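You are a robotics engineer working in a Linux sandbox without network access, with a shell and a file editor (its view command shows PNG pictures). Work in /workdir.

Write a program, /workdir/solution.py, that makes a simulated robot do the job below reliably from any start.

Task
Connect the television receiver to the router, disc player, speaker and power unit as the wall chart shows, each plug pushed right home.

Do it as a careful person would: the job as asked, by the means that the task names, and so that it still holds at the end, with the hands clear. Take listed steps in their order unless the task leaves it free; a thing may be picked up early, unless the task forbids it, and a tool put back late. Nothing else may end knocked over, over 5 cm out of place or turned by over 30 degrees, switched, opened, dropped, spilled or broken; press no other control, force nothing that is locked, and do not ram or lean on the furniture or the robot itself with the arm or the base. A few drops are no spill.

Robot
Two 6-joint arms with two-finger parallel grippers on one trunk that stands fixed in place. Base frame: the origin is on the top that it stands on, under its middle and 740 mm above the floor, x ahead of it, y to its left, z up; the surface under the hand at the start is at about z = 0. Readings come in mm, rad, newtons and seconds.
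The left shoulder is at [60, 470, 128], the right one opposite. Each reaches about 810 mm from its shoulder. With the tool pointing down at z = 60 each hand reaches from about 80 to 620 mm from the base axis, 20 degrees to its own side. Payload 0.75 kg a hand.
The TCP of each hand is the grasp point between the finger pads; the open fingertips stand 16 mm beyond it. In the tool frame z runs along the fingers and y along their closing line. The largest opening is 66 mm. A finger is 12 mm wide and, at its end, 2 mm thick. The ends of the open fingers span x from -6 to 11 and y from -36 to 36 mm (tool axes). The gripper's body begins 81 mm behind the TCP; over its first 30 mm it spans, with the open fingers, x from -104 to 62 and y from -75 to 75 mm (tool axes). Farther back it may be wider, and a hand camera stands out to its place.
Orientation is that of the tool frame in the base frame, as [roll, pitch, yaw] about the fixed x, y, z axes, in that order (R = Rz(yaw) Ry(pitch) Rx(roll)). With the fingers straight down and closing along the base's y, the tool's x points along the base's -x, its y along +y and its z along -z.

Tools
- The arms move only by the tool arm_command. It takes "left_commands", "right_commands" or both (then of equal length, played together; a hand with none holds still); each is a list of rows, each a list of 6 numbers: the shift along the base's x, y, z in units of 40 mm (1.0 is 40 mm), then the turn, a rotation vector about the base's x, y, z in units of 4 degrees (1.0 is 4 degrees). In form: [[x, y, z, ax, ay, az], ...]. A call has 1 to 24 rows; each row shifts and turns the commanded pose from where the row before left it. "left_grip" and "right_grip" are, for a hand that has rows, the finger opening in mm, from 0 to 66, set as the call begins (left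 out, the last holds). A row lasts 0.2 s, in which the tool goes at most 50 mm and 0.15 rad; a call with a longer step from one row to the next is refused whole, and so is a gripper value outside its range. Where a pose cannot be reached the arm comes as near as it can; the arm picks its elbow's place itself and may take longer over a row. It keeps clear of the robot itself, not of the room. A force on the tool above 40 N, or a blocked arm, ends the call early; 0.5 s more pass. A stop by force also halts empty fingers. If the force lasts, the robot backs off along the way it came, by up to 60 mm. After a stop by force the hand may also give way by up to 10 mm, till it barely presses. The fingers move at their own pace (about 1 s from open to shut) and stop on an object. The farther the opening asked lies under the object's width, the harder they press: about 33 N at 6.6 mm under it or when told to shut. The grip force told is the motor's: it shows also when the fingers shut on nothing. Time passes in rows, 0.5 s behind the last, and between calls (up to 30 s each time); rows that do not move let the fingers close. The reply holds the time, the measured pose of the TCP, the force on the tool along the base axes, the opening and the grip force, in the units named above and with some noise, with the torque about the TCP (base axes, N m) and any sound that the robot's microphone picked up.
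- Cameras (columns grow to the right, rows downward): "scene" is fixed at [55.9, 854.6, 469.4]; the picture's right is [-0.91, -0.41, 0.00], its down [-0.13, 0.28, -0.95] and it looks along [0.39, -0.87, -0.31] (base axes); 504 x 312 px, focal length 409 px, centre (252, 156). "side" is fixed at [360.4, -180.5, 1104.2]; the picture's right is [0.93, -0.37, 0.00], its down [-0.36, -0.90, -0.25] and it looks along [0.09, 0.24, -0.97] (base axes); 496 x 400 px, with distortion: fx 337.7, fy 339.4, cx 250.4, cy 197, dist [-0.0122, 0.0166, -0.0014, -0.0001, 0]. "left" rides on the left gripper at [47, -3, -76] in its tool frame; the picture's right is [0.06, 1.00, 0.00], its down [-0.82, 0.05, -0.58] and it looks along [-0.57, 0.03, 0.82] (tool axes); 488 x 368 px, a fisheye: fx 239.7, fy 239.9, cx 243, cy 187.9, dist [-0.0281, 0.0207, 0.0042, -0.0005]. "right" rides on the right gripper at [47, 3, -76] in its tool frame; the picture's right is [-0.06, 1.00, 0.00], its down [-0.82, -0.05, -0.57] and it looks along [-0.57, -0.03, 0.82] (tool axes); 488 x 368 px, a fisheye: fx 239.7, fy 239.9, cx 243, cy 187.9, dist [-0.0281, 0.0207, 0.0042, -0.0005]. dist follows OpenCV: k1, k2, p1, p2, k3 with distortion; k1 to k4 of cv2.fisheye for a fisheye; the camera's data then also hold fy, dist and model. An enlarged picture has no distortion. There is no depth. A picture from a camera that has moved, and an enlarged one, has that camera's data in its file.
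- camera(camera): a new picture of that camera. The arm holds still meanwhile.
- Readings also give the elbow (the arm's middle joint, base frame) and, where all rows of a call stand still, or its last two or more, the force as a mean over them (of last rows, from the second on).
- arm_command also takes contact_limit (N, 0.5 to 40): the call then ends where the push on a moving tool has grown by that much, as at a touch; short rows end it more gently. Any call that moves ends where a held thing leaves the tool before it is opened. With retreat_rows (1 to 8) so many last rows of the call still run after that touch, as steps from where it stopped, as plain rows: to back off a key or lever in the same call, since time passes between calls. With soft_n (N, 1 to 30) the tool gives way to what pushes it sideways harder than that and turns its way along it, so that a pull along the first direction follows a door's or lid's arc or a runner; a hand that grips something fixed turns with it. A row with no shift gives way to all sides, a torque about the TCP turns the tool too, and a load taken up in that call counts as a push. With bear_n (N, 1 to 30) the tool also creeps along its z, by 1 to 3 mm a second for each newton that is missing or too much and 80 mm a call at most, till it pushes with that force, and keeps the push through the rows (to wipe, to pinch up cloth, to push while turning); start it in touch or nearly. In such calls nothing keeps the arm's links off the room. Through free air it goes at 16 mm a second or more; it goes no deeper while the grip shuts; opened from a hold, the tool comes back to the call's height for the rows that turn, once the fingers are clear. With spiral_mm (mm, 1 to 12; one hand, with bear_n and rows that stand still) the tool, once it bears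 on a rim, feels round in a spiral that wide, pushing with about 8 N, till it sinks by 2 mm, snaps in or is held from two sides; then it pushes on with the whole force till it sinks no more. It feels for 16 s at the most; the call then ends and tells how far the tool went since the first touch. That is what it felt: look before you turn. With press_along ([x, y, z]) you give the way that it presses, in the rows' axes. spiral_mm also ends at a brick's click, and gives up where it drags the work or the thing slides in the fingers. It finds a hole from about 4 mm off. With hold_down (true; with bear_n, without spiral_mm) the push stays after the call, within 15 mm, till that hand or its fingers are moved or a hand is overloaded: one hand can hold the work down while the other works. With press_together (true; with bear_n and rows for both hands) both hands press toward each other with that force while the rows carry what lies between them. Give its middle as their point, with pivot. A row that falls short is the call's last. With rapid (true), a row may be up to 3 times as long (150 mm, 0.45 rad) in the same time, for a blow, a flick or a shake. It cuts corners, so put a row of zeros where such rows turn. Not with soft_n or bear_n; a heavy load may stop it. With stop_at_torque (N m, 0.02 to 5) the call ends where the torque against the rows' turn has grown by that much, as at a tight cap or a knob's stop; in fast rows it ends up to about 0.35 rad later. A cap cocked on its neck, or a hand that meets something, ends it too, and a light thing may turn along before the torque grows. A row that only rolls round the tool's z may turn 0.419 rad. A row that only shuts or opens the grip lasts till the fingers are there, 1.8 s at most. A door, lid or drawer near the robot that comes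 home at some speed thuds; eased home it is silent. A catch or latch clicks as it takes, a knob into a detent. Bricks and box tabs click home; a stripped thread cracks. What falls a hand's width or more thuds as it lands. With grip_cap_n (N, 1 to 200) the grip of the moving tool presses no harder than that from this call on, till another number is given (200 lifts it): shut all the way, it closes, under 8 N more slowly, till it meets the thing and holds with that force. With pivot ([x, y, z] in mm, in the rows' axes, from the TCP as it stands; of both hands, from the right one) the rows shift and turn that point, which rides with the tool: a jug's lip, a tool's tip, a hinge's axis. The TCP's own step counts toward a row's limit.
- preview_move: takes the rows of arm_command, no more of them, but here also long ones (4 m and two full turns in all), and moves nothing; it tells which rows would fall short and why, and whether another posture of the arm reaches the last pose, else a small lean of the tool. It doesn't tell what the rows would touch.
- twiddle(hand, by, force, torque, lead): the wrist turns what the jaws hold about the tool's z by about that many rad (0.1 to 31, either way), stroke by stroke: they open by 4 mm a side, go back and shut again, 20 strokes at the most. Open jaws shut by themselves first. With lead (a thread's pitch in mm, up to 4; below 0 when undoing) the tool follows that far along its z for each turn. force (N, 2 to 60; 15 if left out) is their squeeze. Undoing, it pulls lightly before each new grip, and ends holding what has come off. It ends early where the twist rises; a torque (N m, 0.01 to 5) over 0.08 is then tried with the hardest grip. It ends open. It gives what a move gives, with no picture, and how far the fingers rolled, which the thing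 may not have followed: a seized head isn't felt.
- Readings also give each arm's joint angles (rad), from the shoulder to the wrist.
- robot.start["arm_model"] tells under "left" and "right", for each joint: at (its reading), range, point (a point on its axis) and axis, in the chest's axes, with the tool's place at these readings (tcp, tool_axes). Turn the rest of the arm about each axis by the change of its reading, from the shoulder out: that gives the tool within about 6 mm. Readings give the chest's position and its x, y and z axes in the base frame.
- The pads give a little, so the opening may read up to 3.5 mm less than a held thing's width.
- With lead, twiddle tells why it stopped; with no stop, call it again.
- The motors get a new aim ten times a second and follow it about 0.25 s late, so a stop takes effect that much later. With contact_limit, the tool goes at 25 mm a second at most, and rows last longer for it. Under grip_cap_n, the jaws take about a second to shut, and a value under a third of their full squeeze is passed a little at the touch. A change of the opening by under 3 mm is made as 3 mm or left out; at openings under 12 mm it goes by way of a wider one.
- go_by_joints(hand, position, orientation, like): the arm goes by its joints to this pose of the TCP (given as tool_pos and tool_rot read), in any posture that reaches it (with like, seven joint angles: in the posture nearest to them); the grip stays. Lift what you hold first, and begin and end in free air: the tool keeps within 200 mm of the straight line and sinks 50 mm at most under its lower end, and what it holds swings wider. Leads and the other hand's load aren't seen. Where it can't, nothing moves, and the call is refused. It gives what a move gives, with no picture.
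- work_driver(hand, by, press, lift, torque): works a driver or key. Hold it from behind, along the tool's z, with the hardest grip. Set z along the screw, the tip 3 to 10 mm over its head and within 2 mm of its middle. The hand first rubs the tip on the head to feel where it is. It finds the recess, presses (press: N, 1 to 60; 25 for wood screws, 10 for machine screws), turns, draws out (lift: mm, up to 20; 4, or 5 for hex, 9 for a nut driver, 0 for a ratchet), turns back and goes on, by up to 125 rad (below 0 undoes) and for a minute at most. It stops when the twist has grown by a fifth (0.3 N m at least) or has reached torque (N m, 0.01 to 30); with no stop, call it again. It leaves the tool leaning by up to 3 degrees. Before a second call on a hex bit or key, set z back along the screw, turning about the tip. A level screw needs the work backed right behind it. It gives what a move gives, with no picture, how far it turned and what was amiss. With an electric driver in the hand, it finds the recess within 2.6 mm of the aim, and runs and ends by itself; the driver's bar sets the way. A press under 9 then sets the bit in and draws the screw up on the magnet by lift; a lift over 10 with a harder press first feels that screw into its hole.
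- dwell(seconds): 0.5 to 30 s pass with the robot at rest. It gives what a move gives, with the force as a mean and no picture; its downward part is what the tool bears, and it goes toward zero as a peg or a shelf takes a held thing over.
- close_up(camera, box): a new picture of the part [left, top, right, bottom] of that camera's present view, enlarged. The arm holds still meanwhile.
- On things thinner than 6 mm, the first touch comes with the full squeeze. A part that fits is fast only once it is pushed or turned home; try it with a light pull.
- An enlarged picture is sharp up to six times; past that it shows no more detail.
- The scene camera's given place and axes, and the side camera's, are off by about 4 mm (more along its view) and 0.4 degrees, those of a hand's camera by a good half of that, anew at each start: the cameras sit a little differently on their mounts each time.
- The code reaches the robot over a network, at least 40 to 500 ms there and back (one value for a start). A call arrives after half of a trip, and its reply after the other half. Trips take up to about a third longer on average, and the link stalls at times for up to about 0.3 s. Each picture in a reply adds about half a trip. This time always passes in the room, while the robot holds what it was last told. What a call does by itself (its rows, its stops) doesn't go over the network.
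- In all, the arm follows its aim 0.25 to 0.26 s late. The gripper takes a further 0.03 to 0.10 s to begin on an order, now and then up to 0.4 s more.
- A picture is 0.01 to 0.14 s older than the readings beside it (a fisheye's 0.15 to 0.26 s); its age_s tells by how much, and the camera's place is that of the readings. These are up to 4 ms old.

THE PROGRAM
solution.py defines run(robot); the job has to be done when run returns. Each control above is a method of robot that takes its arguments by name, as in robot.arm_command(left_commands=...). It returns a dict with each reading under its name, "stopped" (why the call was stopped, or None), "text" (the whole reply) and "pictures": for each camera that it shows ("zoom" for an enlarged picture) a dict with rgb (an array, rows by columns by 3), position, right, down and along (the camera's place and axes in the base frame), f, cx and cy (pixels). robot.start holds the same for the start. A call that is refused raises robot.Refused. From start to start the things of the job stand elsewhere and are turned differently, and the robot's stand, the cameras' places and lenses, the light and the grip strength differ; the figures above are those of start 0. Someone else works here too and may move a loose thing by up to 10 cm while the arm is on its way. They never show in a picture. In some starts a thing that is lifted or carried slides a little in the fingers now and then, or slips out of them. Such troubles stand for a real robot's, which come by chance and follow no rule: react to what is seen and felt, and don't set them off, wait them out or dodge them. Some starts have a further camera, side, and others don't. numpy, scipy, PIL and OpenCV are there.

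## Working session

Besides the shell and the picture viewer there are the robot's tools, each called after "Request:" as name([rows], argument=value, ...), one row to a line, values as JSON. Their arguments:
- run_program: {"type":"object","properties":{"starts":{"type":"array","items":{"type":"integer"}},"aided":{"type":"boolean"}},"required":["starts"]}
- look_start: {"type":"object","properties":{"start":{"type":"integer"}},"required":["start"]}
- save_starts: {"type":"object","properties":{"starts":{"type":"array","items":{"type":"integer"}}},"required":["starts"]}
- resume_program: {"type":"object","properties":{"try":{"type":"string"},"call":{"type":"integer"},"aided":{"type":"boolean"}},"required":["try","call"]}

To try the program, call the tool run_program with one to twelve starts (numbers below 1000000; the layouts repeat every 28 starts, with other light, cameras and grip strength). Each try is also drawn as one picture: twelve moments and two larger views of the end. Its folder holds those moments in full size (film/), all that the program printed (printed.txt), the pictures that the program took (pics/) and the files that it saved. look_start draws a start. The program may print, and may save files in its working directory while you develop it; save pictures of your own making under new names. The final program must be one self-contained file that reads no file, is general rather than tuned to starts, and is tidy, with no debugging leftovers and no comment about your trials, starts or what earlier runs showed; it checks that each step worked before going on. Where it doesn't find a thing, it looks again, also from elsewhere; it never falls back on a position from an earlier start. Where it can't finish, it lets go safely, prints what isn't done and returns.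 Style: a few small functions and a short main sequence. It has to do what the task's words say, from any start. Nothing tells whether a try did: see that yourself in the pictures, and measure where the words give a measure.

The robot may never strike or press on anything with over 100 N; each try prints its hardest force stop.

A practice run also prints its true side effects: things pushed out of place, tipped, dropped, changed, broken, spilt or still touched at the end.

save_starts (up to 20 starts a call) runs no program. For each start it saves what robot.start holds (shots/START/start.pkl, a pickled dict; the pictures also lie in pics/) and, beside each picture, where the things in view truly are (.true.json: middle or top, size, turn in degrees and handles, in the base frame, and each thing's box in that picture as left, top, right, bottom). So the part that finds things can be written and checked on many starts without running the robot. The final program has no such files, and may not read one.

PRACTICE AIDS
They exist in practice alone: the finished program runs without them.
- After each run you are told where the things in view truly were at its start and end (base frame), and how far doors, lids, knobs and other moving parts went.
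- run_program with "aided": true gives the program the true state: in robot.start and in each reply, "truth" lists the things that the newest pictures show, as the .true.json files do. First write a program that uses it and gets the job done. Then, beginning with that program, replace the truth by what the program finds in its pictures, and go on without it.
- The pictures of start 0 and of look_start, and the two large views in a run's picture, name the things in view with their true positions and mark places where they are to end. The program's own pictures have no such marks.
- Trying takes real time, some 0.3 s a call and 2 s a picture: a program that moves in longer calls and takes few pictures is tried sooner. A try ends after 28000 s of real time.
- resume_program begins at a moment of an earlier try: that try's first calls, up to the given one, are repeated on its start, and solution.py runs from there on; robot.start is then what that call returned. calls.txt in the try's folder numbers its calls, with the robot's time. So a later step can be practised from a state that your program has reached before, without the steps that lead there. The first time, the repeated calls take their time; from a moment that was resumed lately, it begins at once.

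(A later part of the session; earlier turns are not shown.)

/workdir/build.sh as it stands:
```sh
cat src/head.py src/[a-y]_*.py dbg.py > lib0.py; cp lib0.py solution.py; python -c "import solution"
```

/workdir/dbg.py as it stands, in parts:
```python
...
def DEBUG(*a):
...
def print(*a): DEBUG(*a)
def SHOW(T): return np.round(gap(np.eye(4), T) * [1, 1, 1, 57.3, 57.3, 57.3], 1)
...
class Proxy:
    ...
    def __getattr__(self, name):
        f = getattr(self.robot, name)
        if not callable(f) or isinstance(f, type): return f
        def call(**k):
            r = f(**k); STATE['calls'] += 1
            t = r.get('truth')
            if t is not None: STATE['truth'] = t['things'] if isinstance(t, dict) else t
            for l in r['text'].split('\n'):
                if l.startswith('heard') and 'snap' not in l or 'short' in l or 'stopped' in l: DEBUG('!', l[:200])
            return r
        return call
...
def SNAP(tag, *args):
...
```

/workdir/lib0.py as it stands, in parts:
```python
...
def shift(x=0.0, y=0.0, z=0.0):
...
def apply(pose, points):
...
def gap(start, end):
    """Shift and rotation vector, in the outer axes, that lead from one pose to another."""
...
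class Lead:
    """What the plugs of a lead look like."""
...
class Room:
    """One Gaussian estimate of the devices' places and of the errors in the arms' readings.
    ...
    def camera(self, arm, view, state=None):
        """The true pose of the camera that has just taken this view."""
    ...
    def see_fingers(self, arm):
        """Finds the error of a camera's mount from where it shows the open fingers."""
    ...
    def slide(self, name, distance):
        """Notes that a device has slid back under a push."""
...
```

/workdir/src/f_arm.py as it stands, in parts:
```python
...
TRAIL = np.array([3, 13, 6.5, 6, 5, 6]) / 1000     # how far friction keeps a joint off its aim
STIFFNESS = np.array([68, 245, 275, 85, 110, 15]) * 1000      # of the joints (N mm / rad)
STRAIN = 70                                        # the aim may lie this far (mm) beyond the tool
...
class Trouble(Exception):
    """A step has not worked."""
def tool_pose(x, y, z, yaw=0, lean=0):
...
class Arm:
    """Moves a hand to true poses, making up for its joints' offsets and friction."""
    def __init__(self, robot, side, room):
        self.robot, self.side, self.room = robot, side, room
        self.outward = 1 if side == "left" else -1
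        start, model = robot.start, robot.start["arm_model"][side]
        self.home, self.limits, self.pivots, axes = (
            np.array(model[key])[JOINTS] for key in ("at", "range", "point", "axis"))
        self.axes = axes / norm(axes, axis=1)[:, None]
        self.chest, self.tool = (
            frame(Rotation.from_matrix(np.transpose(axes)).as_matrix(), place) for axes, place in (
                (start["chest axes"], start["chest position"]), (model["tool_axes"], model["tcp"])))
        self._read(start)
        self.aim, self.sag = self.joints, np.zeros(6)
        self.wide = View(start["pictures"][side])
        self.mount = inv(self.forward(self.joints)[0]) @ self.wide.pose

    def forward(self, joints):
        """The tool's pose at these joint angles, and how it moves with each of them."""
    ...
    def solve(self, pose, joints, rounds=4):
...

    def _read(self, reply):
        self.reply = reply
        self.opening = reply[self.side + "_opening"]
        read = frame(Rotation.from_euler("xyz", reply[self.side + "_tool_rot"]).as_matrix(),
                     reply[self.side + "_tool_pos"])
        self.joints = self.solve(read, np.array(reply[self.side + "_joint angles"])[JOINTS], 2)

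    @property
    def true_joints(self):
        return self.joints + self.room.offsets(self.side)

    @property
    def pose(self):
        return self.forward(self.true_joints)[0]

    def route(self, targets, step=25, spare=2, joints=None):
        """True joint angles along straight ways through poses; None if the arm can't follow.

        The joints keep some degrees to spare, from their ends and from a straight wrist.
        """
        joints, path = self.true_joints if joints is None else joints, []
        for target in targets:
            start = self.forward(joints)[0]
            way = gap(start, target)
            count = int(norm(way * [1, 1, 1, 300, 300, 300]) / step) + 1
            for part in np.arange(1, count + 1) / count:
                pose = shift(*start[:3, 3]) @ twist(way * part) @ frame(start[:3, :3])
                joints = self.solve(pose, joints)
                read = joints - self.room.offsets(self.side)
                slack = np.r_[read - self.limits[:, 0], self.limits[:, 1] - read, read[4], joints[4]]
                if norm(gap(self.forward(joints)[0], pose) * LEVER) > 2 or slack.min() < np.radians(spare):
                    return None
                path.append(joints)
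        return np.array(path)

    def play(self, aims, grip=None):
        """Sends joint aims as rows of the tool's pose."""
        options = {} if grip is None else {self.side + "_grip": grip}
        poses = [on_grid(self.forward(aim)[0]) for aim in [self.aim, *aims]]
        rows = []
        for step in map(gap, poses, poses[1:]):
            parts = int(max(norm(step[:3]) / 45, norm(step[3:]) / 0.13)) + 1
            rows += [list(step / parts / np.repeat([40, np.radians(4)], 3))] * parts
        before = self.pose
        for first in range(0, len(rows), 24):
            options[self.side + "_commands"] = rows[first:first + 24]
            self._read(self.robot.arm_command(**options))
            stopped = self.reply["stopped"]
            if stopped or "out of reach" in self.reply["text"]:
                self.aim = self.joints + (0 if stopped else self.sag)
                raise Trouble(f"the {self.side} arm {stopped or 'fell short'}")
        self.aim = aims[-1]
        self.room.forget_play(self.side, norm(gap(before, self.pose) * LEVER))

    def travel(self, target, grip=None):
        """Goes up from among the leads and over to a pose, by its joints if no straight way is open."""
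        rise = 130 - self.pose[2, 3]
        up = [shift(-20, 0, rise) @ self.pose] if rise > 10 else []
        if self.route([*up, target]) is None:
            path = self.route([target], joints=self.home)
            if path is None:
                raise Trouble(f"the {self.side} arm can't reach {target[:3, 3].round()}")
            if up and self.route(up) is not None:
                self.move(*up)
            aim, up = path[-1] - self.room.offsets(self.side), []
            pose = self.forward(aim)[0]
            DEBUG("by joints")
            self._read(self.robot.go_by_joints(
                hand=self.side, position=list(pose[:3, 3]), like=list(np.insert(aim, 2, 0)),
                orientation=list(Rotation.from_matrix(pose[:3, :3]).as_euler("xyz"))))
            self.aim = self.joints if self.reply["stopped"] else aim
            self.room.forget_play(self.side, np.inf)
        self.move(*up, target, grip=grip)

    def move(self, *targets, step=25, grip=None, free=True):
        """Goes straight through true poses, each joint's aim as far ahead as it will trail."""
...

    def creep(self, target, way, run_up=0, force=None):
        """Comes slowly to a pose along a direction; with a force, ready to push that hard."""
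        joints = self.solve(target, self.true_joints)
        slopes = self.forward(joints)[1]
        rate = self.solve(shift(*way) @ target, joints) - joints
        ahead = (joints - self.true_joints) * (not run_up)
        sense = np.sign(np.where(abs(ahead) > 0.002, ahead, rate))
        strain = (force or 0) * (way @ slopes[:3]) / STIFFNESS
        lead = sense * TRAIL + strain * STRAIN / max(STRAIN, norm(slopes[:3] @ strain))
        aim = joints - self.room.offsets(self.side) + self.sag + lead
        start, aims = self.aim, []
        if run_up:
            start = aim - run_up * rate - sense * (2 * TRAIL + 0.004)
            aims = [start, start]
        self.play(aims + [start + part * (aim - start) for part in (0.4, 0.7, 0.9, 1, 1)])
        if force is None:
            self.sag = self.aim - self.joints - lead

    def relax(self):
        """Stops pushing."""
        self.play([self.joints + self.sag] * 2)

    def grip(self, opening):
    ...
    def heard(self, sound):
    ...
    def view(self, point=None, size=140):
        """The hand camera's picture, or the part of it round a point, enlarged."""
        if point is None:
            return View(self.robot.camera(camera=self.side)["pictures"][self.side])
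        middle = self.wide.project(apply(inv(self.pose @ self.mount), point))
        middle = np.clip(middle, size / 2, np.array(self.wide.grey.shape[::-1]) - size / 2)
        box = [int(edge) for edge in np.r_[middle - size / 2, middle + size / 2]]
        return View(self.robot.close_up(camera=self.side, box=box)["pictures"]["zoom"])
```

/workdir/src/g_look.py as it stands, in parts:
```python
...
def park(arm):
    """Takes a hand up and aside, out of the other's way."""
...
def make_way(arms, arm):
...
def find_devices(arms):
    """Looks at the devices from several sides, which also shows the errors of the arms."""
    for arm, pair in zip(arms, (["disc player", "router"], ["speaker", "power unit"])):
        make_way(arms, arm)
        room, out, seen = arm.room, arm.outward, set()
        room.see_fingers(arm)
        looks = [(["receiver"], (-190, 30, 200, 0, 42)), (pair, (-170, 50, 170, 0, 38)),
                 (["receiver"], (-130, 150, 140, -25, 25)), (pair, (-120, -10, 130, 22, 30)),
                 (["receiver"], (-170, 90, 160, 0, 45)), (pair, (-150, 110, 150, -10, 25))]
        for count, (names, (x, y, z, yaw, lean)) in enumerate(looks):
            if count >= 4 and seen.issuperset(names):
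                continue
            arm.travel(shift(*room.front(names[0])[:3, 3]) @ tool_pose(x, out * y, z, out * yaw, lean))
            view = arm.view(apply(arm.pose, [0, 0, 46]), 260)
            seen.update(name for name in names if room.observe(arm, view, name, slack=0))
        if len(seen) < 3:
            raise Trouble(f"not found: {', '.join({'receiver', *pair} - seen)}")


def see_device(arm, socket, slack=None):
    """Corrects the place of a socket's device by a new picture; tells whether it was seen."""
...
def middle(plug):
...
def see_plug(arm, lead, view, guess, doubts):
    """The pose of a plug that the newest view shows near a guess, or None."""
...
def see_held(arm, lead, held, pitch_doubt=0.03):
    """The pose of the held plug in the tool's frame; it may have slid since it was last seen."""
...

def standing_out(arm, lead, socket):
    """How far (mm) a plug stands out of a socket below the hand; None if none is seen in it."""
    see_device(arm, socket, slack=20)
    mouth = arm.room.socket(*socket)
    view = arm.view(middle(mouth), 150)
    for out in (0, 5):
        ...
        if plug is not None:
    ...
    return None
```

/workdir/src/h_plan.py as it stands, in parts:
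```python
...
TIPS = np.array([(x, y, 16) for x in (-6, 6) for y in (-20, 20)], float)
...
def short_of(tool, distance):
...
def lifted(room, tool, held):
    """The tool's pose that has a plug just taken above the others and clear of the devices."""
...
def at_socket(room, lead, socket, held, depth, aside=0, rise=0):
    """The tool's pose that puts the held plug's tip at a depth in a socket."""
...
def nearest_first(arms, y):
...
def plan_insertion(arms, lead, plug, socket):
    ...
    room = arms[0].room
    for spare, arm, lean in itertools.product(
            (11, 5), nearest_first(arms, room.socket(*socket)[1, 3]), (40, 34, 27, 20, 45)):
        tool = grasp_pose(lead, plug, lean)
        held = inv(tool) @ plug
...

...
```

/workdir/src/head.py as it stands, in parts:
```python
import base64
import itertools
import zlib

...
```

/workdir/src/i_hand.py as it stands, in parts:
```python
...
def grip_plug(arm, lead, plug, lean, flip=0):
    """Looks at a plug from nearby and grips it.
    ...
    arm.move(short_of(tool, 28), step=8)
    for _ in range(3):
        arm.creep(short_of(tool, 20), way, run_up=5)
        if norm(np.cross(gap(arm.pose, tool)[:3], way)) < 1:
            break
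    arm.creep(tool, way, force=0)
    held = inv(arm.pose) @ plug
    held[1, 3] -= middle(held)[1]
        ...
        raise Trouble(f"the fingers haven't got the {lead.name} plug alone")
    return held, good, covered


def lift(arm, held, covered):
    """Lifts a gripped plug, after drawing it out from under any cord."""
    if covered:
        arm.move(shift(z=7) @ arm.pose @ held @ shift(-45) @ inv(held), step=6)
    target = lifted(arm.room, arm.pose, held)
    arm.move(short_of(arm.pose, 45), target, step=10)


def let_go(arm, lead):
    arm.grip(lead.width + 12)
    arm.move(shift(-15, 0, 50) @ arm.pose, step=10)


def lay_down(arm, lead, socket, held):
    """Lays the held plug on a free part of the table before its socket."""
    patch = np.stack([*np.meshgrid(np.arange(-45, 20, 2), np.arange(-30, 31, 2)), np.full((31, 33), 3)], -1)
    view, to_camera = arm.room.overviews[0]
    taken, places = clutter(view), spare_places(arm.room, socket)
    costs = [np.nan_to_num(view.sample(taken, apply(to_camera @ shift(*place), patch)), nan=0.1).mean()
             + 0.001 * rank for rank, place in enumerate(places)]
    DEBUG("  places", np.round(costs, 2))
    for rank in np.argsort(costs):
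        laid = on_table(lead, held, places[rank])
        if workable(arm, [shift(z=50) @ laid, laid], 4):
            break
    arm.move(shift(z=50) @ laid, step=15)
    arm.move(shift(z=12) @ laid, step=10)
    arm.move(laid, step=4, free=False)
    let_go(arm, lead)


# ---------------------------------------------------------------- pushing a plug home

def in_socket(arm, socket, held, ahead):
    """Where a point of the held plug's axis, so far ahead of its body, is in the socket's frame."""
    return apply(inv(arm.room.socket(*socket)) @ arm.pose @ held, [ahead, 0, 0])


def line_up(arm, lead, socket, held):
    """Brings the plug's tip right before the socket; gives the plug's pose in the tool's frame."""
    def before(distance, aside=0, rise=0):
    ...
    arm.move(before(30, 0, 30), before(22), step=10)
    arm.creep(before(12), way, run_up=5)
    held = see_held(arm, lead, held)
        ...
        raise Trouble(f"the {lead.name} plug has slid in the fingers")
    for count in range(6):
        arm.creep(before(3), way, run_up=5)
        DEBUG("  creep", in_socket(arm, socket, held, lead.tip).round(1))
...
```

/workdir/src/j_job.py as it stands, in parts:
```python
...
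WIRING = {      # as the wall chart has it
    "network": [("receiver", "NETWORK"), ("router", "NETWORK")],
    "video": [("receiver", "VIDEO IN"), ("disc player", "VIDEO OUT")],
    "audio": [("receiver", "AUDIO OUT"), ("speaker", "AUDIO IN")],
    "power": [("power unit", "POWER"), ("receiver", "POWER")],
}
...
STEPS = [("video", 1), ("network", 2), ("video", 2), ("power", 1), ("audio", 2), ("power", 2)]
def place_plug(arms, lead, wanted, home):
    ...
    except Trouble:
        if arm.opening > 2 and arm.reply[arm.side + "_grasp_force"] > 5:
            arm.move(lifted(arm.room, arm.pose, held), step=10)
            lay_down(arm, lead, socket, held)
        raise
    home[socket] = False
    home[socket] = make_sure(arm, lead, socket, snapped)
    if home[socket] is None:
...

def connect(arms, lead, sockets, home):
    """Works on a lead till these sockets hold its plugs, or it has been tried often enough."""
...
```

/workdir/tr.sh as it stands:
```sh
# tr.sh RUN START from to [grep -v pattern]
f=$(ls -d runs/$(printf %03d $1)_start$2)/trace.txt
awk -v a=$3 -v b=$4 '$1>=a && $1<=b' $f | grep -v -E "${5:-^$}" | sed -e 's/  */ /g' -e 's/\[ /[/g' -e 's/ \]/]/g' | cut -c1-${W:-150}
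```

```bash
cd /workdir; python - <<'E'
def sub(p, a, b):
    s=open(p).read(); assert s.count(a)==1, (p, a, s.count(a)); open(p,'w').write(s.replace(a,b))
def between(p, a, z, b):
    s=open(p).read(); i=s.index(a); j=s.index(z,i) if z else len(s); open(p,'w').write(s[:i]+b+s[j:])
f='src/f_arm.py'
between(f,'    def creep(','    def relax(','''    def creep(self, target, way, run_up=0, learn=0, force=0, both_ways=False):
        """Comes slowly to a pose along a direction, ready to push with a force.

        A run-up (mm) takes up the joints' friction first; after it no joint turns back, unless
        both ways are allowed. In free air a share of what is missed is learnt as sag.
        """
        joints = self.solve(target, self.true_joints)
        slopes, ahead = self.forward(joints)[1], joints - self.true_joints
        rate = self.solve(shift(*way) @ target, joints) - joints
        self.sense = np.sign(rate if run_up else np.where(abs(ahead) * both_ways > 0.002, ahead, self.sense))
        strain = force * (way @ slopes[:3]) / STIFFNESS
        lead = self.sense * TRAIL + strain * STRAIN / max(STRAIN, norm(slopes[:3] @ strain))
        aim = joints - self.room.offsets(self.side) + self.sag + lead
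        start, aims = self.aim, []
        if run_up:
            start = aim - run_up * rate - self.sense * (2 * TRAIL + 0.004)
            aims = [start, start]
        self.play(aims + [start + part * (aim - start) for part in (0.4, 0.7, 0.9, 1, 1)])
        self.sag = self.sag + learn * (self.aim - self.joints - lead - self.sag)

''')
sub(f,"self.aim, self.sag = self.joints, np.zeros(6)","self.aim, self.sag, self.sense = self.joints, np.zeros(6), np.ones(6)")
sub(f,"""    def _read(self, reply):""",'''    def _call(self, control, **arguments):
        try:
            return getattr(self.robot, control)(**arguments)
        except self.robot.Refused as refusal:
            raise Trouble(f"{control} is refused: {refusal}") from refusal

    def _read(self, reply):''')
sub(f,'self.robot.arm_command(**options)','self._call("arm_command", **options)')
sub(f,'''self.robot.go_by_joints(
                hand''','''self._call(
                "go_by_joints", hand''')
sub(f,'self.robot.camera(camera','self._call("camera", camera')
sub(f,'self.robot.close_up(camera','self._call("close_up", camera')

f='src/h_plan.py'
sub(f,'''    for spare, arm, lean in itertools.product(
            (11, 5), nearest_first(arms, room.socket(*socket)[1, 3]), (40, 34, 27, 20, 45)):
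''','''    order = nearest_first(arms, room.socket(*socket)[1, 3])
    for spare, arm, lean in [*itertools.product([11], order, (40, 34, 27)),
                             *itertools.product([5], order, (40, 34, 27, 20, 45))]:
''')

f='src/i_hand.py'
sub(f,'''    for _ in range(3):
        arm.creep(short_of(tool, 20), way, run_up=5)
        if norm(np.cross(gap(arm.pose, tool)[:3], way)) < 1:
            break
    arm.creep(tool, way, force=0)
''','''    arm.creep(short_of(tool, 26), way, run_up=5, learn=1)
    arm.creep(short_of(tool, 26), way, run_up=5, learn=0.6)
    arm.creep(short_of(tool, 18), way, learn=0.4)
    arm.creep(tool, way)
''')
sub(f,"arm.creep(before(12), way, run_up=5)","arm.creep(before(12), way, run_up=5, learn=1)")
between(f,"    for count in range(6):\n        arm.creep(before(3)",None,'''    return held


def push(arm, lead, socket, held, most, aside, rise):
    """Pushes in short steps, harder where the plug resists; gives the depth and whether it snapped."""
    room, way = arm.room, arm.room.socket(*socket)[:3, 0]
    depth = in_socket(arm, socket, held, lead.tip)[0]
    force, boost, snapped = 0, 0, False
    SNAP("push", lead.name, socket, held); DEBUG("  anchor", round(aside, 1), round(rise, 1), SHOW(inv(room.socket(*socket)) @ arm.pose @ held))
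    while not snapped and force <= most and depth < lead.tip + 55:
        try:
            arm.creep(at_socket(room, lead, socket, held, depth + 2.5, aside, rise + boost), way,
                      force=force, both_ways=depth > 1.2)
        except Trouble:
            force = np.inf
        snapped, error = arm.heard("snap"), in_socket(arm, socket, held, lead.tip)
        DEBUG("  push", force, error.round(1), arm.reply[arm.side + "_ft_force"], "SNAP" * snapped)
        gain, depth = error[0] - depth, error[0]
        boost = np.clip(boost + (rise - error[2]) * (1 if depth > 1.2 else 0.4), -4, 4)
        force = force + 3 if gain < 1.2 else max(force - 2, 0) if gain > 3.5 else force
    arm.relax()
    if depth > lead.tip + 2.5:
        room.slide(socket[0], depth - lead.tip + 4 * (not snapped))
    return depth, snapped


def enter(arm, lead, socket, held, offsets):
    """Tries the tip on the socket's mouth at these offsets till it goes in; gives what push gives."""
    way = arm.room.socket(*socket)[:3, 0]
    for aside, rise in offsets:
        for depth, run_up, learn in ((-8, 5, 0.6), (-6, 0, 0.5), (-4, 0, 0.4), (-2, 0, 0.4)):
            arm.creep(at_socket(arm.room, lead, socket, held, depth, aside, rise), way, run_up, learn)
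            DEBUG("  creep", in_socket(arm, socket, held, lead.tip).round(1))
        depth, snapped = push(arm, lead, socket, held, 9, aside, rise)
        if snapped or depth > 1.2:
            break
    return depth, snapped


def push_home(arm, lead, socket, held):
    """Pushes a plug whose tip is in, each time set straight about the place where it passes the rim.

    Gives what push gives.
    """
    for _ in range(3):
        see_device(arm, socket, slack=10)
        held = see_held(arm, lead, held, pitch_doubt=0.08)
        depth, snapped = push(arm, lead, socket, held, 28, *in_socket(arm, socket, held, 3)[1:])
        if snapped or depth < 2.5:
            break
    return depth, snapped


def insert(arm, lead, socket, held):
    """Pushes the held plug into its socket and lets go of it; tells whether it snapped home."""
    for offsets in ([(0, 0)] * 2, [(0, 0), (0.9, 0), (-0.9, 0)], [(0, 0.9), (0, -0.9), (0, 0)]):
        held = line_up(arm, lead, socket, held)
        depth, snapped = enter(arm, lead, socket, held, offsets)
        if depth > 1.2 and not snapped:
            depth, snapped = push_home(arm, lead, socket, held)
        if snapped or depth > 2.5:
            let_go(arm, lead)
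            return snapped
        arm.move(arm.pose @ held @ shift(-25) @ inv(held), step=6)
    raise Trouble(f"the {lead.name} plug doesn't go into the {socket[0]}")


def make_sure(arms, lead, socket, snapped):
    """Looks at a plug and pushes it again unless it is home; tells whether it is, None if it is gone."""
    for again in (True, True, False):
        arm, out = standing_out(arms, lead, socket)
        DEBUG("  standing out", out)
        if out is None:
            return None
        if out < (2.5 if snapped else 1.5) or not again:
            return out < 2.5
        held, _, _ = grip_plug(arm, lead, arm.room.socket(*socket) @ shift(-out), 40)
        snapped = push_home(arm, lead, socket, held)[1]
        let_go(arm, lead)
''')

f='src/g_look.py'
between(f,"def standing_out(",None,'''def standing_out(arms, lead, socket):
    """The arm that has looked, and how far (mm) a plug stands out of a socket; None if there is none."""
    room = arms[0].room
    arm = arms[0 if room.socket(*socket)[1, 3] > 0 else 1]
    make_way(arms, arm)
    for x, y, z in ((-55, 0, 60), (-70, 30, 80), (-70, -25, 70)):
        lookout = room.socket(*socket) @ tool_pose(x, y * arm.outward, z, 0, 40)
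        if norm(gap(arm.pose, lookout)[:3]) > 25:
            arm.travel(lookout, grip=40)
        see_device(arm, socket, slack=20)
        mouth = room.socket(*socket)
        view = arm.view(middle(mouth), 150)
        for out in (0, 5):
            plug = see_plug(arm, lead, view, mouth @ shift(-out), [4, 0.05, 0.05, 0.03, 0.05, 0.03])
            if plug is not None:
                return arm, -(inv(mouth) @ plug)[0, 3]
    return arm, None
''')

f='src/j_job.py'
between(f,"    home[socket] = False\n","def connect(",'''    home[socket] = snapped
    check(arms, lead, socket, home)


def check(arms, lead, socket, home):
    """Makes sure of a plug that has been put in, and notes how it sits."""
    snapped, home[socket] = home[socket], False
    home[socket] = make_sure(arms, lead, socket, snapped)
    if home[socket] is None:
        del home[socket]


''')
sub(f,'''        if arm.opening > 2 and arm.reply[arm.side + "_grasp_force"] > 5:
            arm.move(lifted(arm.room, arm.pose, held), step=10)
            lay_down(arm, lead, socket, held)
''','''        if arm.holding:
            arm.move(lifted(arm.room, arm.pose, held), step=10)
            lay_down(arm, lead, socket, held)
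''')
sub('src/f_arm.py','''    def route(''','''    @property
    def holding(self):
        return self.opening > 2 and self.reply[self.side + "_grasp_force"] > 5

    def route(''')
between(f,"def connect(",None,'''def attempt(step, arms, *arguments):
    """Does a step; tells whether it worked, and frees the hands if not."""
    try:
        step(arms, *arguments)
        return True
    except Trouble as trouble:
        print("trouble:", trouble)
    for arm in arms:
        with contextlib.suppress(Trouble):
            withdraw(arm)
    return False


def connect(arms, lead, sockets, home):
    """Works on a lead till these sockets hold its plugs, or it has been tried often enough."""
    for _ in range(3 + 2 * len(sockets)):
        wanted = [socket for socket in sockets if socket not in home]
        SNAP("connect", lead.name, home)
        if wanted and not attempt(place_plug, arms, lead, wanted, home):
            for socket in wanted:
                attempt(find_again, arms, socket)


def work(arms, home):
    """Connects what is still loose, then looks at every plug once more."""
    for name, count in STEPS:
        connect(arms, Lead(name), WIRING[name][:count], home)
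    for socket in sorted(home, key=lambda socket: arms[0].room.socket(*socket)[1, 3]):
        name = next(name for name in WIRING if socket in WIRING[name])
        attempt(check, arms, Lead(name), socket, home)


def undone(home):
    return [(name, *socket) for name in WIRING for socket in WIRING[name] if not home.get(socket)]


def run(robot):
    room = Room()
    arms = [Arm(robot, side, room) for side in ("left", "right")]
    home = {}       # for each socket that holds its plug: whether that is right home
    for arm in arms:
        room.see_fingers(arm)
    if any(attempt(find_devices, arms) for _ in range(3)):
        for _ in range(3):
            if undone(home):
                work(arms, home)
    for arm in arms:
        attempt(lambda _: park(arm), arms)
    for name, device, label in undone(home):
        print(f"not done: the {name} plug isn't home in {label} of the {device}")
''')
sub('src/g_look.py',"        room.see_fingers(arm)\n","")
sub('src/head.py',"import base64\n","import base64\nimport contextlib\n")
sub('src/i_hand.py','def lay_down(','''def withdraw(arm):
    """Takes a hand that is among the leads up and back, leaving what it holds on the table."""
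    if arm.holding:
        height = apply(arm.pose, TIPS)[:, 2].min()
        with contextlib.suppress(Trouble):
            arm.move(shift(-20, 0, min(0, 8 - height)) @ arm.pose, step=8, free=False)
    if arm.opening < 30:
        arm.grip(32)
    if arm.pose[2, 3] < 100:
        arm.move(shift(-15, 0, 50) @ arm.pose, step=10)


def lay_down(''')
E
sed -i 's/^        if not callable(f) or isinstance(f, type): return f/        if not callable(f) or isinstance(f, type): return f/' dbg.py; sh build.sh
```

```text
(no output)
```

Request:
run_program(starts=[1,4,6,7], aided=true)

```text
start 1: the program ran to its end; ended at 764 s after 441 calls; force stops 0; side effects: none; picture: runs/033_start1/film.png
truly, at the start (base frame, mm): network lead middle [256.0, 151.0, 3.0]; network plug middle [374.0, 199.0, 7.0], turned -92.0 degrees; network plug middle [370.0, 95.0, 7.0], turned -92.0 degrees; video lead middle [230.0, 287.0, 3.0]; video plug middle [336.0, 355.0, 6.0], turned -82.0 degrees; video plug middle [351.0, 252.0, 6.0], turned -82.0 degrees; audio lead middle [315.0, -164.0, 3.0]; audio plug middle [441.0, -186.0, 6.0], turned -124.0 degrees; audio plug middle [383.0, -272.0, 6.0], turned -124.0 degrees; power lead middle [316.0, -16.0, 3.0]; power plug middle [432.0, 33.0, 7.0], turned -92.0 degrees; power plug middle [429.0, -72.0, 7.0], turned -92.0 degrees; speaker middle [574.0, -192.0, 85.0], turned -90.0 degrees; disc player middle [574.0, 238.0, 43.0], turned -90.0 degrees; router middle [574.0, 362.0, 80.0], turned -90.0 degrees; receiver middle [574.0, 5.0, 45.0], turned -90.0 degrees
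truly, at the end (base frame, mm): network lead middle [388.0, 239.0, 22.0]; network plug middle [486.0, 362.0, 45.0], turned -90.0 degrees; network plug middle [486.0, 118.0, 45.0], turned -90.0 degrees; video lead middle [375.0, 113.0, 22.0]; video plug middle [483.0, 198.0, 45.0], turned -90.0 degrees; video plug middle [483.0, 28.0, 44.0], turned -91.0 degrees; audio lead middle [378.0, -105.0, 22.0]; audio plug middle [487.0, -17.0, 45.0], turned -90.0 degrees; audio plug middle [487.0, -192.0, 45.0], turned -90.0 degrees; power lead middle [377.0, -185.0, 27.0]; power plug middle [485.0, -107.0, 45.0], turned -90.0 degrees; power plug middle [484.0, -284.0, 45.0], turned -92.0 degrees; copper-ended battery middle [295.0, 475.0, 13.0], turned -90.0 degrees; copper-ended battery middle [340.0, 475.0, 13.0], turned -90.0 degrees; battery rest middle [355.0, 475.0, 9.0], turned -90.0 degrees; battery lid middle [405.0, 475.0, 18.0], turned -90.0 degrees
relay audio crowded
calls 441 cpu 35

start 4: the program ran to its end; ended at 964 s after 555 calls; force stops 0; side effects: none; picture: runs/033_start4/film.png
truly, at the start (base frame, mm): network lead middle [207.0, -43.0, 4.0]; network plug middle [326.0, -28.0, 7.0], turned -111.0 degrees; network plug middle [311.0, -123.0, 7.0], turned -108.0 degrees; video lead middle [227.0, 111.0, 3.0]; video plug middle [365.0, 132.0, 6.0], turned -93.0 degrees; video plug middle [305.0, 26.0, 6.0], turned -107.0 degrees; audio lead middle [305.0, -318.0, 3.0]; audio plug middle [430.0, -295.0, 6.0], turned -104.0 degrees; audio plug middle [406.0, -396.0, 6.0], turned -104.0 degrees; power lead middle [279.0, -115.0, 3.0]; power plug middle [396.0, -69.0, 7.0], turned -93.0 degrees; power plug middle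 [390.0, -173.0, 7.0], turned -93.0 degrees; speaker middle [574.0, -292.0, 85.0], turned -90.0 degrees; power unit middle [552.0, -392.0, 45.0], turned -94.0 degrees; receiver middle [574.0, -95.0, 45.0], turned -90.0 degrees; disc player middle [574.0, 138.0, 43.0], turned -90.0 degrees
truly, at the end (base frame, mm): network lead middle [387.0, 140.0, 25.0]; network plug middle [486.0, 261.0, 45.0], turned -89.0 degrees; network plug middle [486.0, 18.0, 45.0], turned -90.0 degrees; video lead middle [231.0, 109.0, 3.0]; video plug middle [365.0, 132.0, 6.0], turned -95.0 degrees; video plug middle [315.0, 25.0, 6.0], turned -108.0 degrees; audio lead middle [378.0, -202.0, 22.0]; audio plug middle [487.0, -118.0, 45.0], turned -90.0 degrees; audio plug middle [486.0, -292.0, 45.0], turned -90.0 degrees; power lead middle [381.0, -308.0, 19.0]; power plug middle [484.0, -208.0, 45.0], turned -90.0 degrees; power plug middle [482.0, -389.0, 44.0], turned -92.0 degrees; copper-ended battery middle [295.0, 375.0, 13.0], turned -90.0 degrees; copper-ended battery middle [340.0, 375.0, 13.0], turned -90.0 degrees; battery rest middle [355.0, 375.0, 9.0], turned -90.0 degrees; battery lid middle [405.0, 375.0, 18.0], turned -90.0 degrees
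trouble: the right arm can't reach [329. -16. 250.]
trouble: the right arm can't reach [329. -16. 250.]
trouble: the right arm can't reach [329. -16. 250.]
trouble: the right arm can't reach [329. -16. 250.]
trouble: the right arm can't reach [329. -16. 250.]
trouble: the right arm can't reach [328. -15. 250.]
trouble: the right arm can't reach [328. -15. 250.]
trouble: the right arm can't reach [328. -15. 250.]
trouble: the right arm can't reach [328. -15. 250.]
trouble: the right arm can't reach [328. -15. 250.]
trouble: the right arm can't reach [328. -15. 250.]
trouble: the right arm can't reach [328. -15. 250.]
relay audio crowded
relay power crowded
trouble: the right arm can't reach [329. -15. 250.]
trouble: the right arm can't reach [329. -15. 250.]
trouble: the right arm can't reach [329. -15. 250.]
trouble: the right arm can't reach [329. -15. 250.]
trouble: the right arm can't reach [329. -15. 250.]
trouble: the right arm can't reach [329. -15. 250.]
trouble: the right arm can't reach [329. -15. 250.]
trouble: the right arm can't reach [329. -15. 250.]
trouble: the right arm can't reach [329. -15. 250.]
trouble: the right arm can't reach [329. -15. 250.]
trouble: the right arm can't reach [329. -15. 250.]
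trouble: the right arm can't reach [329. -15. 250.]
trouble: the right arm can't reach [329. -15. 250.]
trouble: the right arm can't reach [329. -15. 250.]
trouble: the right arm can't reach [329. -15. 250.]
trouble: the right arm can't reach [329. -15. 250.]
trouble: the right arm can't reach [329. -15. 250.]
trouble: the right arm can't reach [329. -15. 250.]
trouble: the right arm can't reach [329. -15. 250.]
trouble: the right arm can't reach [329. -15. 250.]
trouble: the right arm can't reach [329. -15. 250.]
trouble: the right arm can't reach [329. -15. 250.]
trouble: the right arm can't reach [329. -15. 250.]
trouble: the right arm can't reach [329. -15. 250.]
not done: the video plug isn't home in VIDEO IN of the receiver
not done: the video plug isn't home in VIDEO OUT of the disc player
calls 555 cpu 61

start 6: the program ran to its end; ended at 745 s after 481 calls; force stops 0; side effects: none; picture: runs/033_start6/film.png
truly, at the start (base frame, mm): network lead middle [230.0, 104.0, 3.0]; network plug middle [357.0, 94.0, 7.0], turned -118.0 degrees; network plug middle [306.0, 4.0, 7.0], turned -118.0 degrees; video lead middle [149.0, 152.0, 4.0]; video plug middle [270.0, 185.0, 6.0], turned -101.0 degrees; video plug middle [252.0, 82.0, 6.0], turned -98.0 degrees; audio lead middle [259.0, -314.0, 3.0]; audio plug middle [366.0, -245.0, 6.0], turned -81.0 degrees; audio plug middle [383.0, -347.0, 6.0], turned -81.0 degrees; power lead middle [289.0, -31.0, 3.0]; power plug middle [405.0, 17.0, 7.0], turned -92.0 degrees; power plug middle [401.0, -87.0, 7.0], turned -92.0 degrees; speaker middle [524.0, -242.0, 85.0], turned -90.0 degrees; disc player middle [524.0, 188.0, 43.0], turned -90.0 degrees; receiver middle [524.0, -45.0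, 45.0], turned -90.0 degrees; router middle [524.0, 319.0, 80.0], turned -88.0 degrees
truly, at the end (base frame, mm): network lead middle [338.0, 191.0, 22.0]; network plug middle [434.0, 316.0, 45.0], turned -88.0 degrees; network plug middle [436.0, 68.0, 45.0], turned -90.0 degrees; video lead middle [327.0, 62.0, 22.0]; video plug middle [434.0, 147.0, 45.0], turned -90.0 degrees; video plug middle [434.0, -23.0, 45.0], turned -90.0 degrees; audio lead middle [327.0, -154.0, 22.0]; audio plug middle [437.0, -68.0, 45.0], turned -90.0 degrees; audio plug middle [436.0, -242.0, 45.0], turned -90.0 degrees; power lead middle [328.0, -247.0, 22.0]; power plug middle [434.0, -158.0, 46.0], turned -89.0 degrees; power plug middle [434.0, -332.0, 45.0], turned -90.0 degrees; copper-ended battery middle [290.0, 425.0, 13.0], turned -90.0 degrees; copper-ended battery middle [245.0, 425.0, 13.0], turned -90.0 degrees; battery lid middle [355.0, 425.0, 18.0], turned -90.0 degrees; battery rest middle [305.0, 425.0, 9.0], turned -90.0 degrees
SURPRISE disc player 2067
SURPRISE disc player 783
relay power reach
calls 481 cpu 38

start 7: the program ran to its end; ended at 780 s after 493 calls; force stops 0; side effects: none; picture: runs/033_start7/film.png
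truly, at the start (base frame, mm): network lead middle [334.0, 40.0, 3.0]; network plug middle [447.0, 76.0, 7.0], turned -89.0 degrees; network plug middle [449.0, -28.0, 7.0], turned -89.0 degrees; video lead middle [211.0, 267.0, 3.0]; video plug middle [309.0, 344.0, 6.0], turned -76.0 degrees; video plug middle [334.0, 243.0, 6.0], turned -76.0 degrees; audio lead middle [298.0, -110.0, 3.0]; audio plug middle [418.0, -66.0, 6.0], turned -94.0 degrees; audio plug middle [411.0, -169.0, 6.0], turned -94.0 degrees; power lead middle [250.0, -56.0, 4.0]; power plug middle [377.0, -25.0, 7.0], turned -95.0 degrees; power plug middle [348.0, -129.0, 7.0], turned -104.0 degrees; speaker middle [574.0, -192.0, 85.0], turned -90.0 degrees; receiver middle [574.0, 5.0, 45.0], turned -90.0 degrees; disc player middle [574.0, 238.0, 43.0], turned -90.0 degrees; power unit middle [574.0, -282.0, 45.0], turned -90.0 degrees
truly, at the end (base frame, mm): network lead middle [387.0, 230.0, 22.0]; network plug middle [483.0, 359.0, 45.0], turned -80.0 degrees; network plug middle [485.0, 118.0, 45.0], turned -92.0 degrees; video lead middle [377.0, 107.0, 22.0]; video plug middle [483.0, 198.0, 45.0], turned -89.0 degrees; video plug middle [484.0, 28.0, 45.0], turned -90.0 degrees; audio lead middle [377.0, -106.0, 22.0]; audio plug middle [487.0, -18.0, 45.0], turned -90.0 degrees; audio plug middle [487.0, -192.0, 45.0], turned -90.0 degrees; power lead middle [377.0, -195.0, 23.0]; power plug middle [485.0, -108.0, 45.0], turned -90.0 degrees; power plug middle [484.0, -282.0, 45.0], turned -90.0 degrees; copper-ended battery middle [295.0, 475.0, 13.0], turned -90.0 degrees; copper-ended battery middle [340.0, 475.0, 13.0], turned -90.0 degrees; battery rest middle [355.0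, 475.0, 9.0], turned -90.0 degrees; battery lid middle [405.0, 475.0, 18.0], turned -90.0 degrees
trouble: the receiver isn't where it was seen
relay video crowded
relay video crowded
SURPRISE disc player 3520
SURPRISE disc player 1543
SURPRISE router 210
calls 493 cpu 40
```

```bash
cd /workdir; python sm.py 33_1 33_6 33_7; grep -h " down" runs/033_start*/trace.txt | awk '{$1="";$2=""}1' | tr -d '[],' | python -c "
import sys,numpy as np
a=np.loadtxt(sys.stdin); np.set_printoptions(precision=1,suppress=True); print(len(a),a.mean(0),a.std(0)); print(np.sort(a[:,2]))"; grep -h -B3 -A1 SURPRISE runs/033_start[67]/trace.txt | cut -c1-100 | head -24
```

```text
== 033_start1
23 vid>rec l40 @361,256,9 18.7 F9:4 F15:8S out1.2
70 net>rec l40 @378,98,-3 13.0 F9:8 F9:13S out-0.2
116 net>rou l40 @383,202,-2 13.0 F6:13S out-0.4
156 vid>dis l40 @302,288,77 18.7 F9:5 F12:8S out1.4
206 pow>pow r40 @438,-72,-2 11.5 F8:51 F15:8S out1.8
268 aud>rec r40 @445,-193,-34 10.4 F9:13S out0.2
307 aud>spe r40 @386,-282,-48 11.2 POOR [318 relay audio crowded]
326 aud>spe r40 @369,-183,-38 10.8 F9:9 F12:14S out-0.4
372 pow>rec r40 @385,5,49 11.5 F9:5 F12:10S out-0.7 out0.7 out-0.3 out-1.5 out0.2 out1.6 out-0.1 out1.6 out-0.1
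== 033_start6
23 vid>rec r40 @260,77,-9 18.8 F9:4 F15:8S out0.6
72 net>rou l40 @363,84,-30 12.9 F9:11S out0.9
111 net>rec l40 @290,-6,-83 12.9 COVERED F9:7 F12:12S out-0.2
159 vid>dis l40 @226,258,89 18.8 F9:5 [191 SURPRISE disc player 2067] F15:9S [203 SURPRISE disc player 783] out0.3
214 pow>pow r45 @409,-90,-3 11.8 F9:7 F15:10S out-0.1
265 aud>rec r40 @372,-245,8 10.9 F9:9 F9:14S out0.2
316 aud>spe r45 @392,-353,-49 11.2 COVERED F9:-2 F9:-4 F9:7 F15:12S out0.6
391 pow>rec r20,0 @370,-69,51 11.8 COVERED [403 relay power reach]
411 pow>rec r40 @340,-144,31 11.8 F9:6 F18:9S out0.8 out0.0 out-0.0 out0.2 out-0.0 out1.2 out0.4 out0.1 out1.2
== 033_start7
23 vid>rec l40 @350,248,13 18.6 F9:3 F15:9S out0.4
72 net>rou l40 @460,76,1 12.9 F7:20 F12:15S out1.1
124 net>rec l27 @385,128,-45 12.9 [147 trouble: the receiver isn't where it was seen]
155 net>rec l34 @361,78,-55 12.9 F7:7 F9:11S out0.8
198 vid>dis l40 @359,290,73 19.0 POOR COVERED [210 relay video crowded]
219 vid>dis l40 @378,172,36 18.6 POOR COVERED [231 relay video crowded]
239 vid>dis l40 @303,212,54 19.0 COVERED F9:5 [270 SURPRISE disc player 3520] F9:8S [280 SURPRISE disc player 1543] out1.2
286 pow>pow r40 @364,-135,-13 11.8 F9:6 F6:9S out0.5
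331 aud>spe r40 @423,-171,1 10.6 F9:9 F9:14S out-0.6
377 aud>rec r40 @432,-67,2 11.0 F9:9 F12:13S out-0.0
423 pow>rec r40 @292,-34,82 11.8 F9:5 F18:11S out-0.5 out0.4 out-0.5 out-0.5 out0.5 out0.4 out0.7 out0.9 [491 SURPRISE router 210] out0.6
37 [ 0.  -0.2 -1.8  0.1 -0.1  0.  -4.3 -1.1  5.9] [1.  1.1 1.5 0.3 0.2 0.2 4.1 5.6 4.2]
[-7.6 -4.8 -4.2 -3.5 -3.1 -3.  -3.  -2.8 -2.7 -2.4 -2.3 -2.3 -2.1 -2.1
 -2.1 -1.8 -1.8 -1.6 -1.6 -1.6 -1.5 -1.4 -1.3 -0.9 -0.9 -0.8 -0.8 -0.7
 -0.6 -0.6 -0.6 -0.5 -0.5 -0.3 -0.3 -0.1  0.3]
 188   push 6 [ 3.9 -0.2 -0.4] [-14.1, 8.3, 2.9] 
 189   push 9 [ 5.  -0.8  0.3] [-9.3, -2.6, -7.5] 
 191    obs left disc player score 0.43 support 449 [  0.4 -15.7  -0.1  -0.    0.1   0.3]
 191 SURPRISE disc player 2067
 192    held share 0.68 [-0.3 -0.  -0.1  0.1 -0.2 -0.2] | true-est [6.5 3.6 1.1] yaw 1 tilt 91 vs 90
--
 197   push 12 [ 5.1 14.6 -0.7] [-20.1, 8.1, 2.9] 
 198   push 15 [ 9.  15.5 -0.2] [-11.3, -2.5, -8.6] SNAP
 203    obs left disc player score 0.78 support 969 [ 0.1 14.6 -0.2  0.   0.   0.1]
 203 SURPRISE disc player 783
 204    plug share 0.70 [-0.3  0.1  0.  -0.2  0.4 -0.3] | true-est [6.5 4.  0.9] yaw 1 tilt 91 vs 90
--
 267   push 9 [ 4.7 -1.2 -0.1] [-13.0, 2.6, 0.1] 
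 268   push 9 [ 5.2 -1.4 -0.3] [-18.1, 4.9, 4.0] 
 270    obs left disc player score 0.40 support 453 [  1.1 -20.9   0.3   0.   -0.    0.4]
 270 SURPRISE disc player 3520
 271    held share 0.68 [ 0.6 -0.   0.1  0.1 -0.2 -0.2] | true-est [-2.8 -0.3  1.3] yaw 0 tilt 91 vs
--
 274   push 6 [ 5.2 19.3 -0.3] [-16.9, 6.5, 5.2] 
 275   push 9 [ 8.4 19.3 -0.1] [-13.0, 3.2, 1.1] SNAP
 280    obs left disc player score 0.69 support 807 [-0.7 20.8 -0.   0.1 -0.  -0.4]
 280 SURPRISE disc player 1543
 281    plug share 0.68 [-1.2 -0.1 -0.   0.2 -0.1  1. ] | true-est [-2.   0.2  1.1] yaw 0 tilt 91 vs
--
```

```bash
cd /workdir; W=100 sh tr.sh 33 7 124 156 "spot\|gaps\|places" | cut -c1-100; W=100 sh tr.sh 33 6 316 375 "spot\|gaps\|places" | cut -c1-80 | head -42; cat sl.py | head -12
```

```text
 124 plug share 0.21 [2.4 2.7 0.2 0.1 -0.3 3.8] | true-est [-16.9 -14.8 38.5] yaw 1 tilt 91 vs 90 at
 124 PLAN network ('receiver', 'NETWORK') left [27] [385. 128.] -45
 127 plug share 0.77 [-0.5 2.1 0.2 0.2 0.5 0.3] | true-est [-1. -2.1 0.1] yaw 0 tilt 90 vs 92 at [37
 127 gaps [[18, 18], [18, 18], [18, 18], [18, 18], [18, 18], [18, 18]] ahead [18 18]
 133 down [1.9 -0.6 -0.5 -0. 0.4 0.2] [-3.6, 3.0, 1.4]
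 134 gripped 12.9 good 
 137 obs left receiver score 0.23 support 311 [0.1 0.2 -0.2 0. -0. 0.2]
 139 obs left receiver score 0.10 support 105 [-7.7 22. 1.2 -0.2 -0.1 1.9]
 141 obs left receiver score 0.09 support 129 [-2.5 -3.1 -0.5 -0. -0. 1.3]
 142 places [0.11 0.15 0. 0.11 0.02 0.05 0.03 0.02 0.03 0.04 0.06 0.05 0.09 0.04 0.04 0.04 0.05 0.05
 147 trouble: the receiver isn't where it was seen
 151 obs left receiver score 0.51 support 873 [0.1 0.4 -0.1 0.1 -0. -0.]
 153 spot network 0.95 [353. 88.] -60
 153 spot network 0.73 [499. 383.] -180
 154 plug share 0.66 [-1.9 2. -0.1 -1.7 0.2 4.7] | true-est [0.4 0.3 0.6] yaw 1 tilt 90 vs 90 at [35
 155 plug share 0.17 [-2.2 1.5 0.1 0.2 0.6 4.] | true-est [-14.7 -13.5 38.4] yaw -179 tilt 91 vs 91 
 155 PLAN network ('receiver', 'NETWORK') left [34] [361. 78.] -55
 316 plug share 0.15 [-1.6 1.4 0.1 0. 0.1 5.8] | true-est [-3.6 17.1 38.7] yaw 1
 316 PLAN audio ('speaker', 'AUDIO IN') right [45] [392. -353.] -49
 320 plug share 0.70 [2.2 3.1 -0.5 -0.2 -0.8 -0.5] | true-est [5.1 1.6 1.] yaw 0
 320 gaps [[18.0, 6.0], [18.0, 7.0], [18.0, 5.0], [18.0, 8.5], [18.0, 2.0], [18.
 326 down [1.4 -0.2 -4.8 -0.2 -0.4 -0.2] [-7.2, 3.0, 13.9]
 327 gripped 11.2 good COVERED
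 331 obs right speaker score 0.46 support 221 [0.1 -0.4 0. 0.1 0. -0.8]
 332 held share 0.36 [-6.8 -0.5 2.4 -0.1 6.7 -1.] | true-est [14. 3. -1.6] yaw -
 335 held share 0.32 [-0. -0.2 -0. -0.1 -0.6 -0.7] | true-est [13.8 4.5 -0.1] ya
 336 obs right speaker score 1.00 support 287 [0.5 -1.5 -0.3 -0.1 0.1 -0.2]
 337 creep [-10.2 0.9 -1.4]
 338 creep [-6.2 -0.5 -0.1]
 339 creep [-4.1 0.2 0.3]
 340 creep [-2.9 0.4 -0.1]
 340 anchor 0 0 [-16.9 0.4 -0.1 0.2 0.1 -0.2]
 341 push 0 [-2.6 -0. -3.4] [-9.3, -5.6, 2.2] 
 342 push 3 [-2.2 0.1 -4.1] [-11.2, -4.5, -1.0] 
 343 push 6 [-2.1 -0. -4.2] [-11.2, -2.4, -2.6] 
 344 push 9 [-1.9 -0.1 -4.1] [-12.5, -1.0, -5.6] 
 346 creep [-6.8 -1.4 -0.5]
 347 creep [-5.7 -0.1 0.3]
 348 creep [-5.9 0.5 -1.2]
 349 creep [-5.5 2.2 -3.1]
 349 anchor 0 0 [-19.5 2.1 -2.9 -0. 0.6 0.2]
 350 push 0 [-5.4 2.3 -3.5] [-10.5, -3.9, 0.2] 
 351 push 3 [-4.6 3.4 -2.3] [-7.9, -1.5, -2.7] 
 352 push 6 [-4.5 3.7 -2.1] [-13.6, -1.4, -2.5] 
 353 push 9 [-4.4 3.5 -2.4] [-15.3, 0.1, -2.1] 
 357 obs right speaker score 0.50 support 234 [0.2 0.6 0.1 0. -0. -1.2]
 358 held share 0.50 [3.5 0.7 4. 0.1 -13.4 -0.6] | true-est [10. 2.9 -0.2] yaw 3
 361 held share 0.48 [0.2 0.5 0.2 0.1 -0.1 0.1] | true-est [9.4 3.2 -1.] yaw 1 t
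 362 obs right speaker score 1.00 support 215 [1.2 0.4 0.6 0. -0. 0.1]
 363 creep [-8.3 -1.1 -0.7]
 364 creep [-5.3 -0.5 0.3]
 365 creep [-3.5 -0.5 -0.6]
 366 creep [-2.6 0.5 0.4]
 366 anchor 0 0 [-16.6 0.4 0.3 0.2 -0.1 0.1]
 367 push 0 [-0.9 -0.7 0.1] [-4.7, -3.9, 1.4] 
 368 push 0 [-0.2 0.4 -1.2] [-6.0, -3.3, 1.9] 
 369 push 3 [2.5 -0. -0.5] [-6.2, -4.2, 0.5] 
 370 push 3 [3. -0. -0.4] [-8.4, -3.6, -0.4] 
 371 push 6 [5. -0.5 0.6] [-7.2, -1.7, -0.9] 
"""sl.py RUN from to [tags]: montage of logged pictures"""
import sys,glob,pickle
from lib0 import *
print=print0
from montage import mont
def load(run):
    run,_,st=str(run).partition("_")
    L=pickle.load(open(glob.glob(f'runs/{int(run):03d}_start{st or chr(42)}/log.pkl')[0],'rb'))
    for l in L: l[2]['rgb']=cv2.imdecode(l[2]['rgb'],1)
    return L
def draw(l,pose=None,size=330):
    v=View(l[2]); im=(255*(l[2]['rgb'][:,:,::-1]/255.)**.7).astype(np.uint8).copy()
```

```bash
cd /workdir; sed -n 12,40p sl.py; python sl.py 33_7 137 141 front; cp v/a.png v/b.png; python sl.py 33_6 320 361 "held plug"; python -c "
import cv2,numpy as np
a,b=cv2.imread('v/b.png'),cv2.imread('v/a.png'); print(a.shape,b.shape); w=max(a.shape[1],b.shape[1])
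cv2.imwrite('v/a.png',np.vstack([np.pad(x,((0,0),(0,w-x.shape[1]),(0,0))) for x in (a,b)]))"
```

```text
    v=View(l[2]); im=(255*(l[2]['rgb'][:,:,::-1]/255.)**.7).astype(np.uint8).copy()
    pose=(l[4] if len(l)>4 else None) if pose is None else pose
    if l[0] in('plug','held'): pts=Lead(l[1]).outline(pose)[0]
    elif l[0]=='front': pts=Front(l[1]).points[::2]
    else: pts=None
    if pts is not None:
        for u,w in v.project(apply(pose,pts)):
            if 0<=u<im.shape[1]-1 and 0<=w<im.shape[0]-1: im[int(round(w)),int(round(u))]=(255,0,255)
    im=np.ascontiguousarray(im[::-1,::-1]); im=cv2.resize(im,(size,size*im.shape[0]//im.shape[1]),interpolation=cv2.INTER_AREA)
    cv2.putText(im,f'{l[3]} {l[0]}',(3,16),0,.55,(0,255,255),2); return im
if __name__=='__main__':
    L=load(sys.argv[1]); a,b=int(sys.argv[2]),int(sys.argv[3]); tags=sys.argv[4:]
    ims=[draw(l) for l in L if a<=l[3]<=b and (not tags or l[0] in tags)]
    cv2.imwrite('v/a.png',mont(ims[:16],4))
(330, 1320, 3) (330, 1320, 3)Traceback (most recent call last):
  File "/workdir/sl.py", line 25, in <module>
    cv2.imwrite('v/a.png',mont(ims[:16],4))
                          ~~~~^^^^^^^^^^^^
  File "/workdir/montage.py", line 3, in mont
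    h=max(i.shape[0] for i in ims); w=max(i.shape[1] for i in ims)
ValueError: max() iterable argument is empty
```

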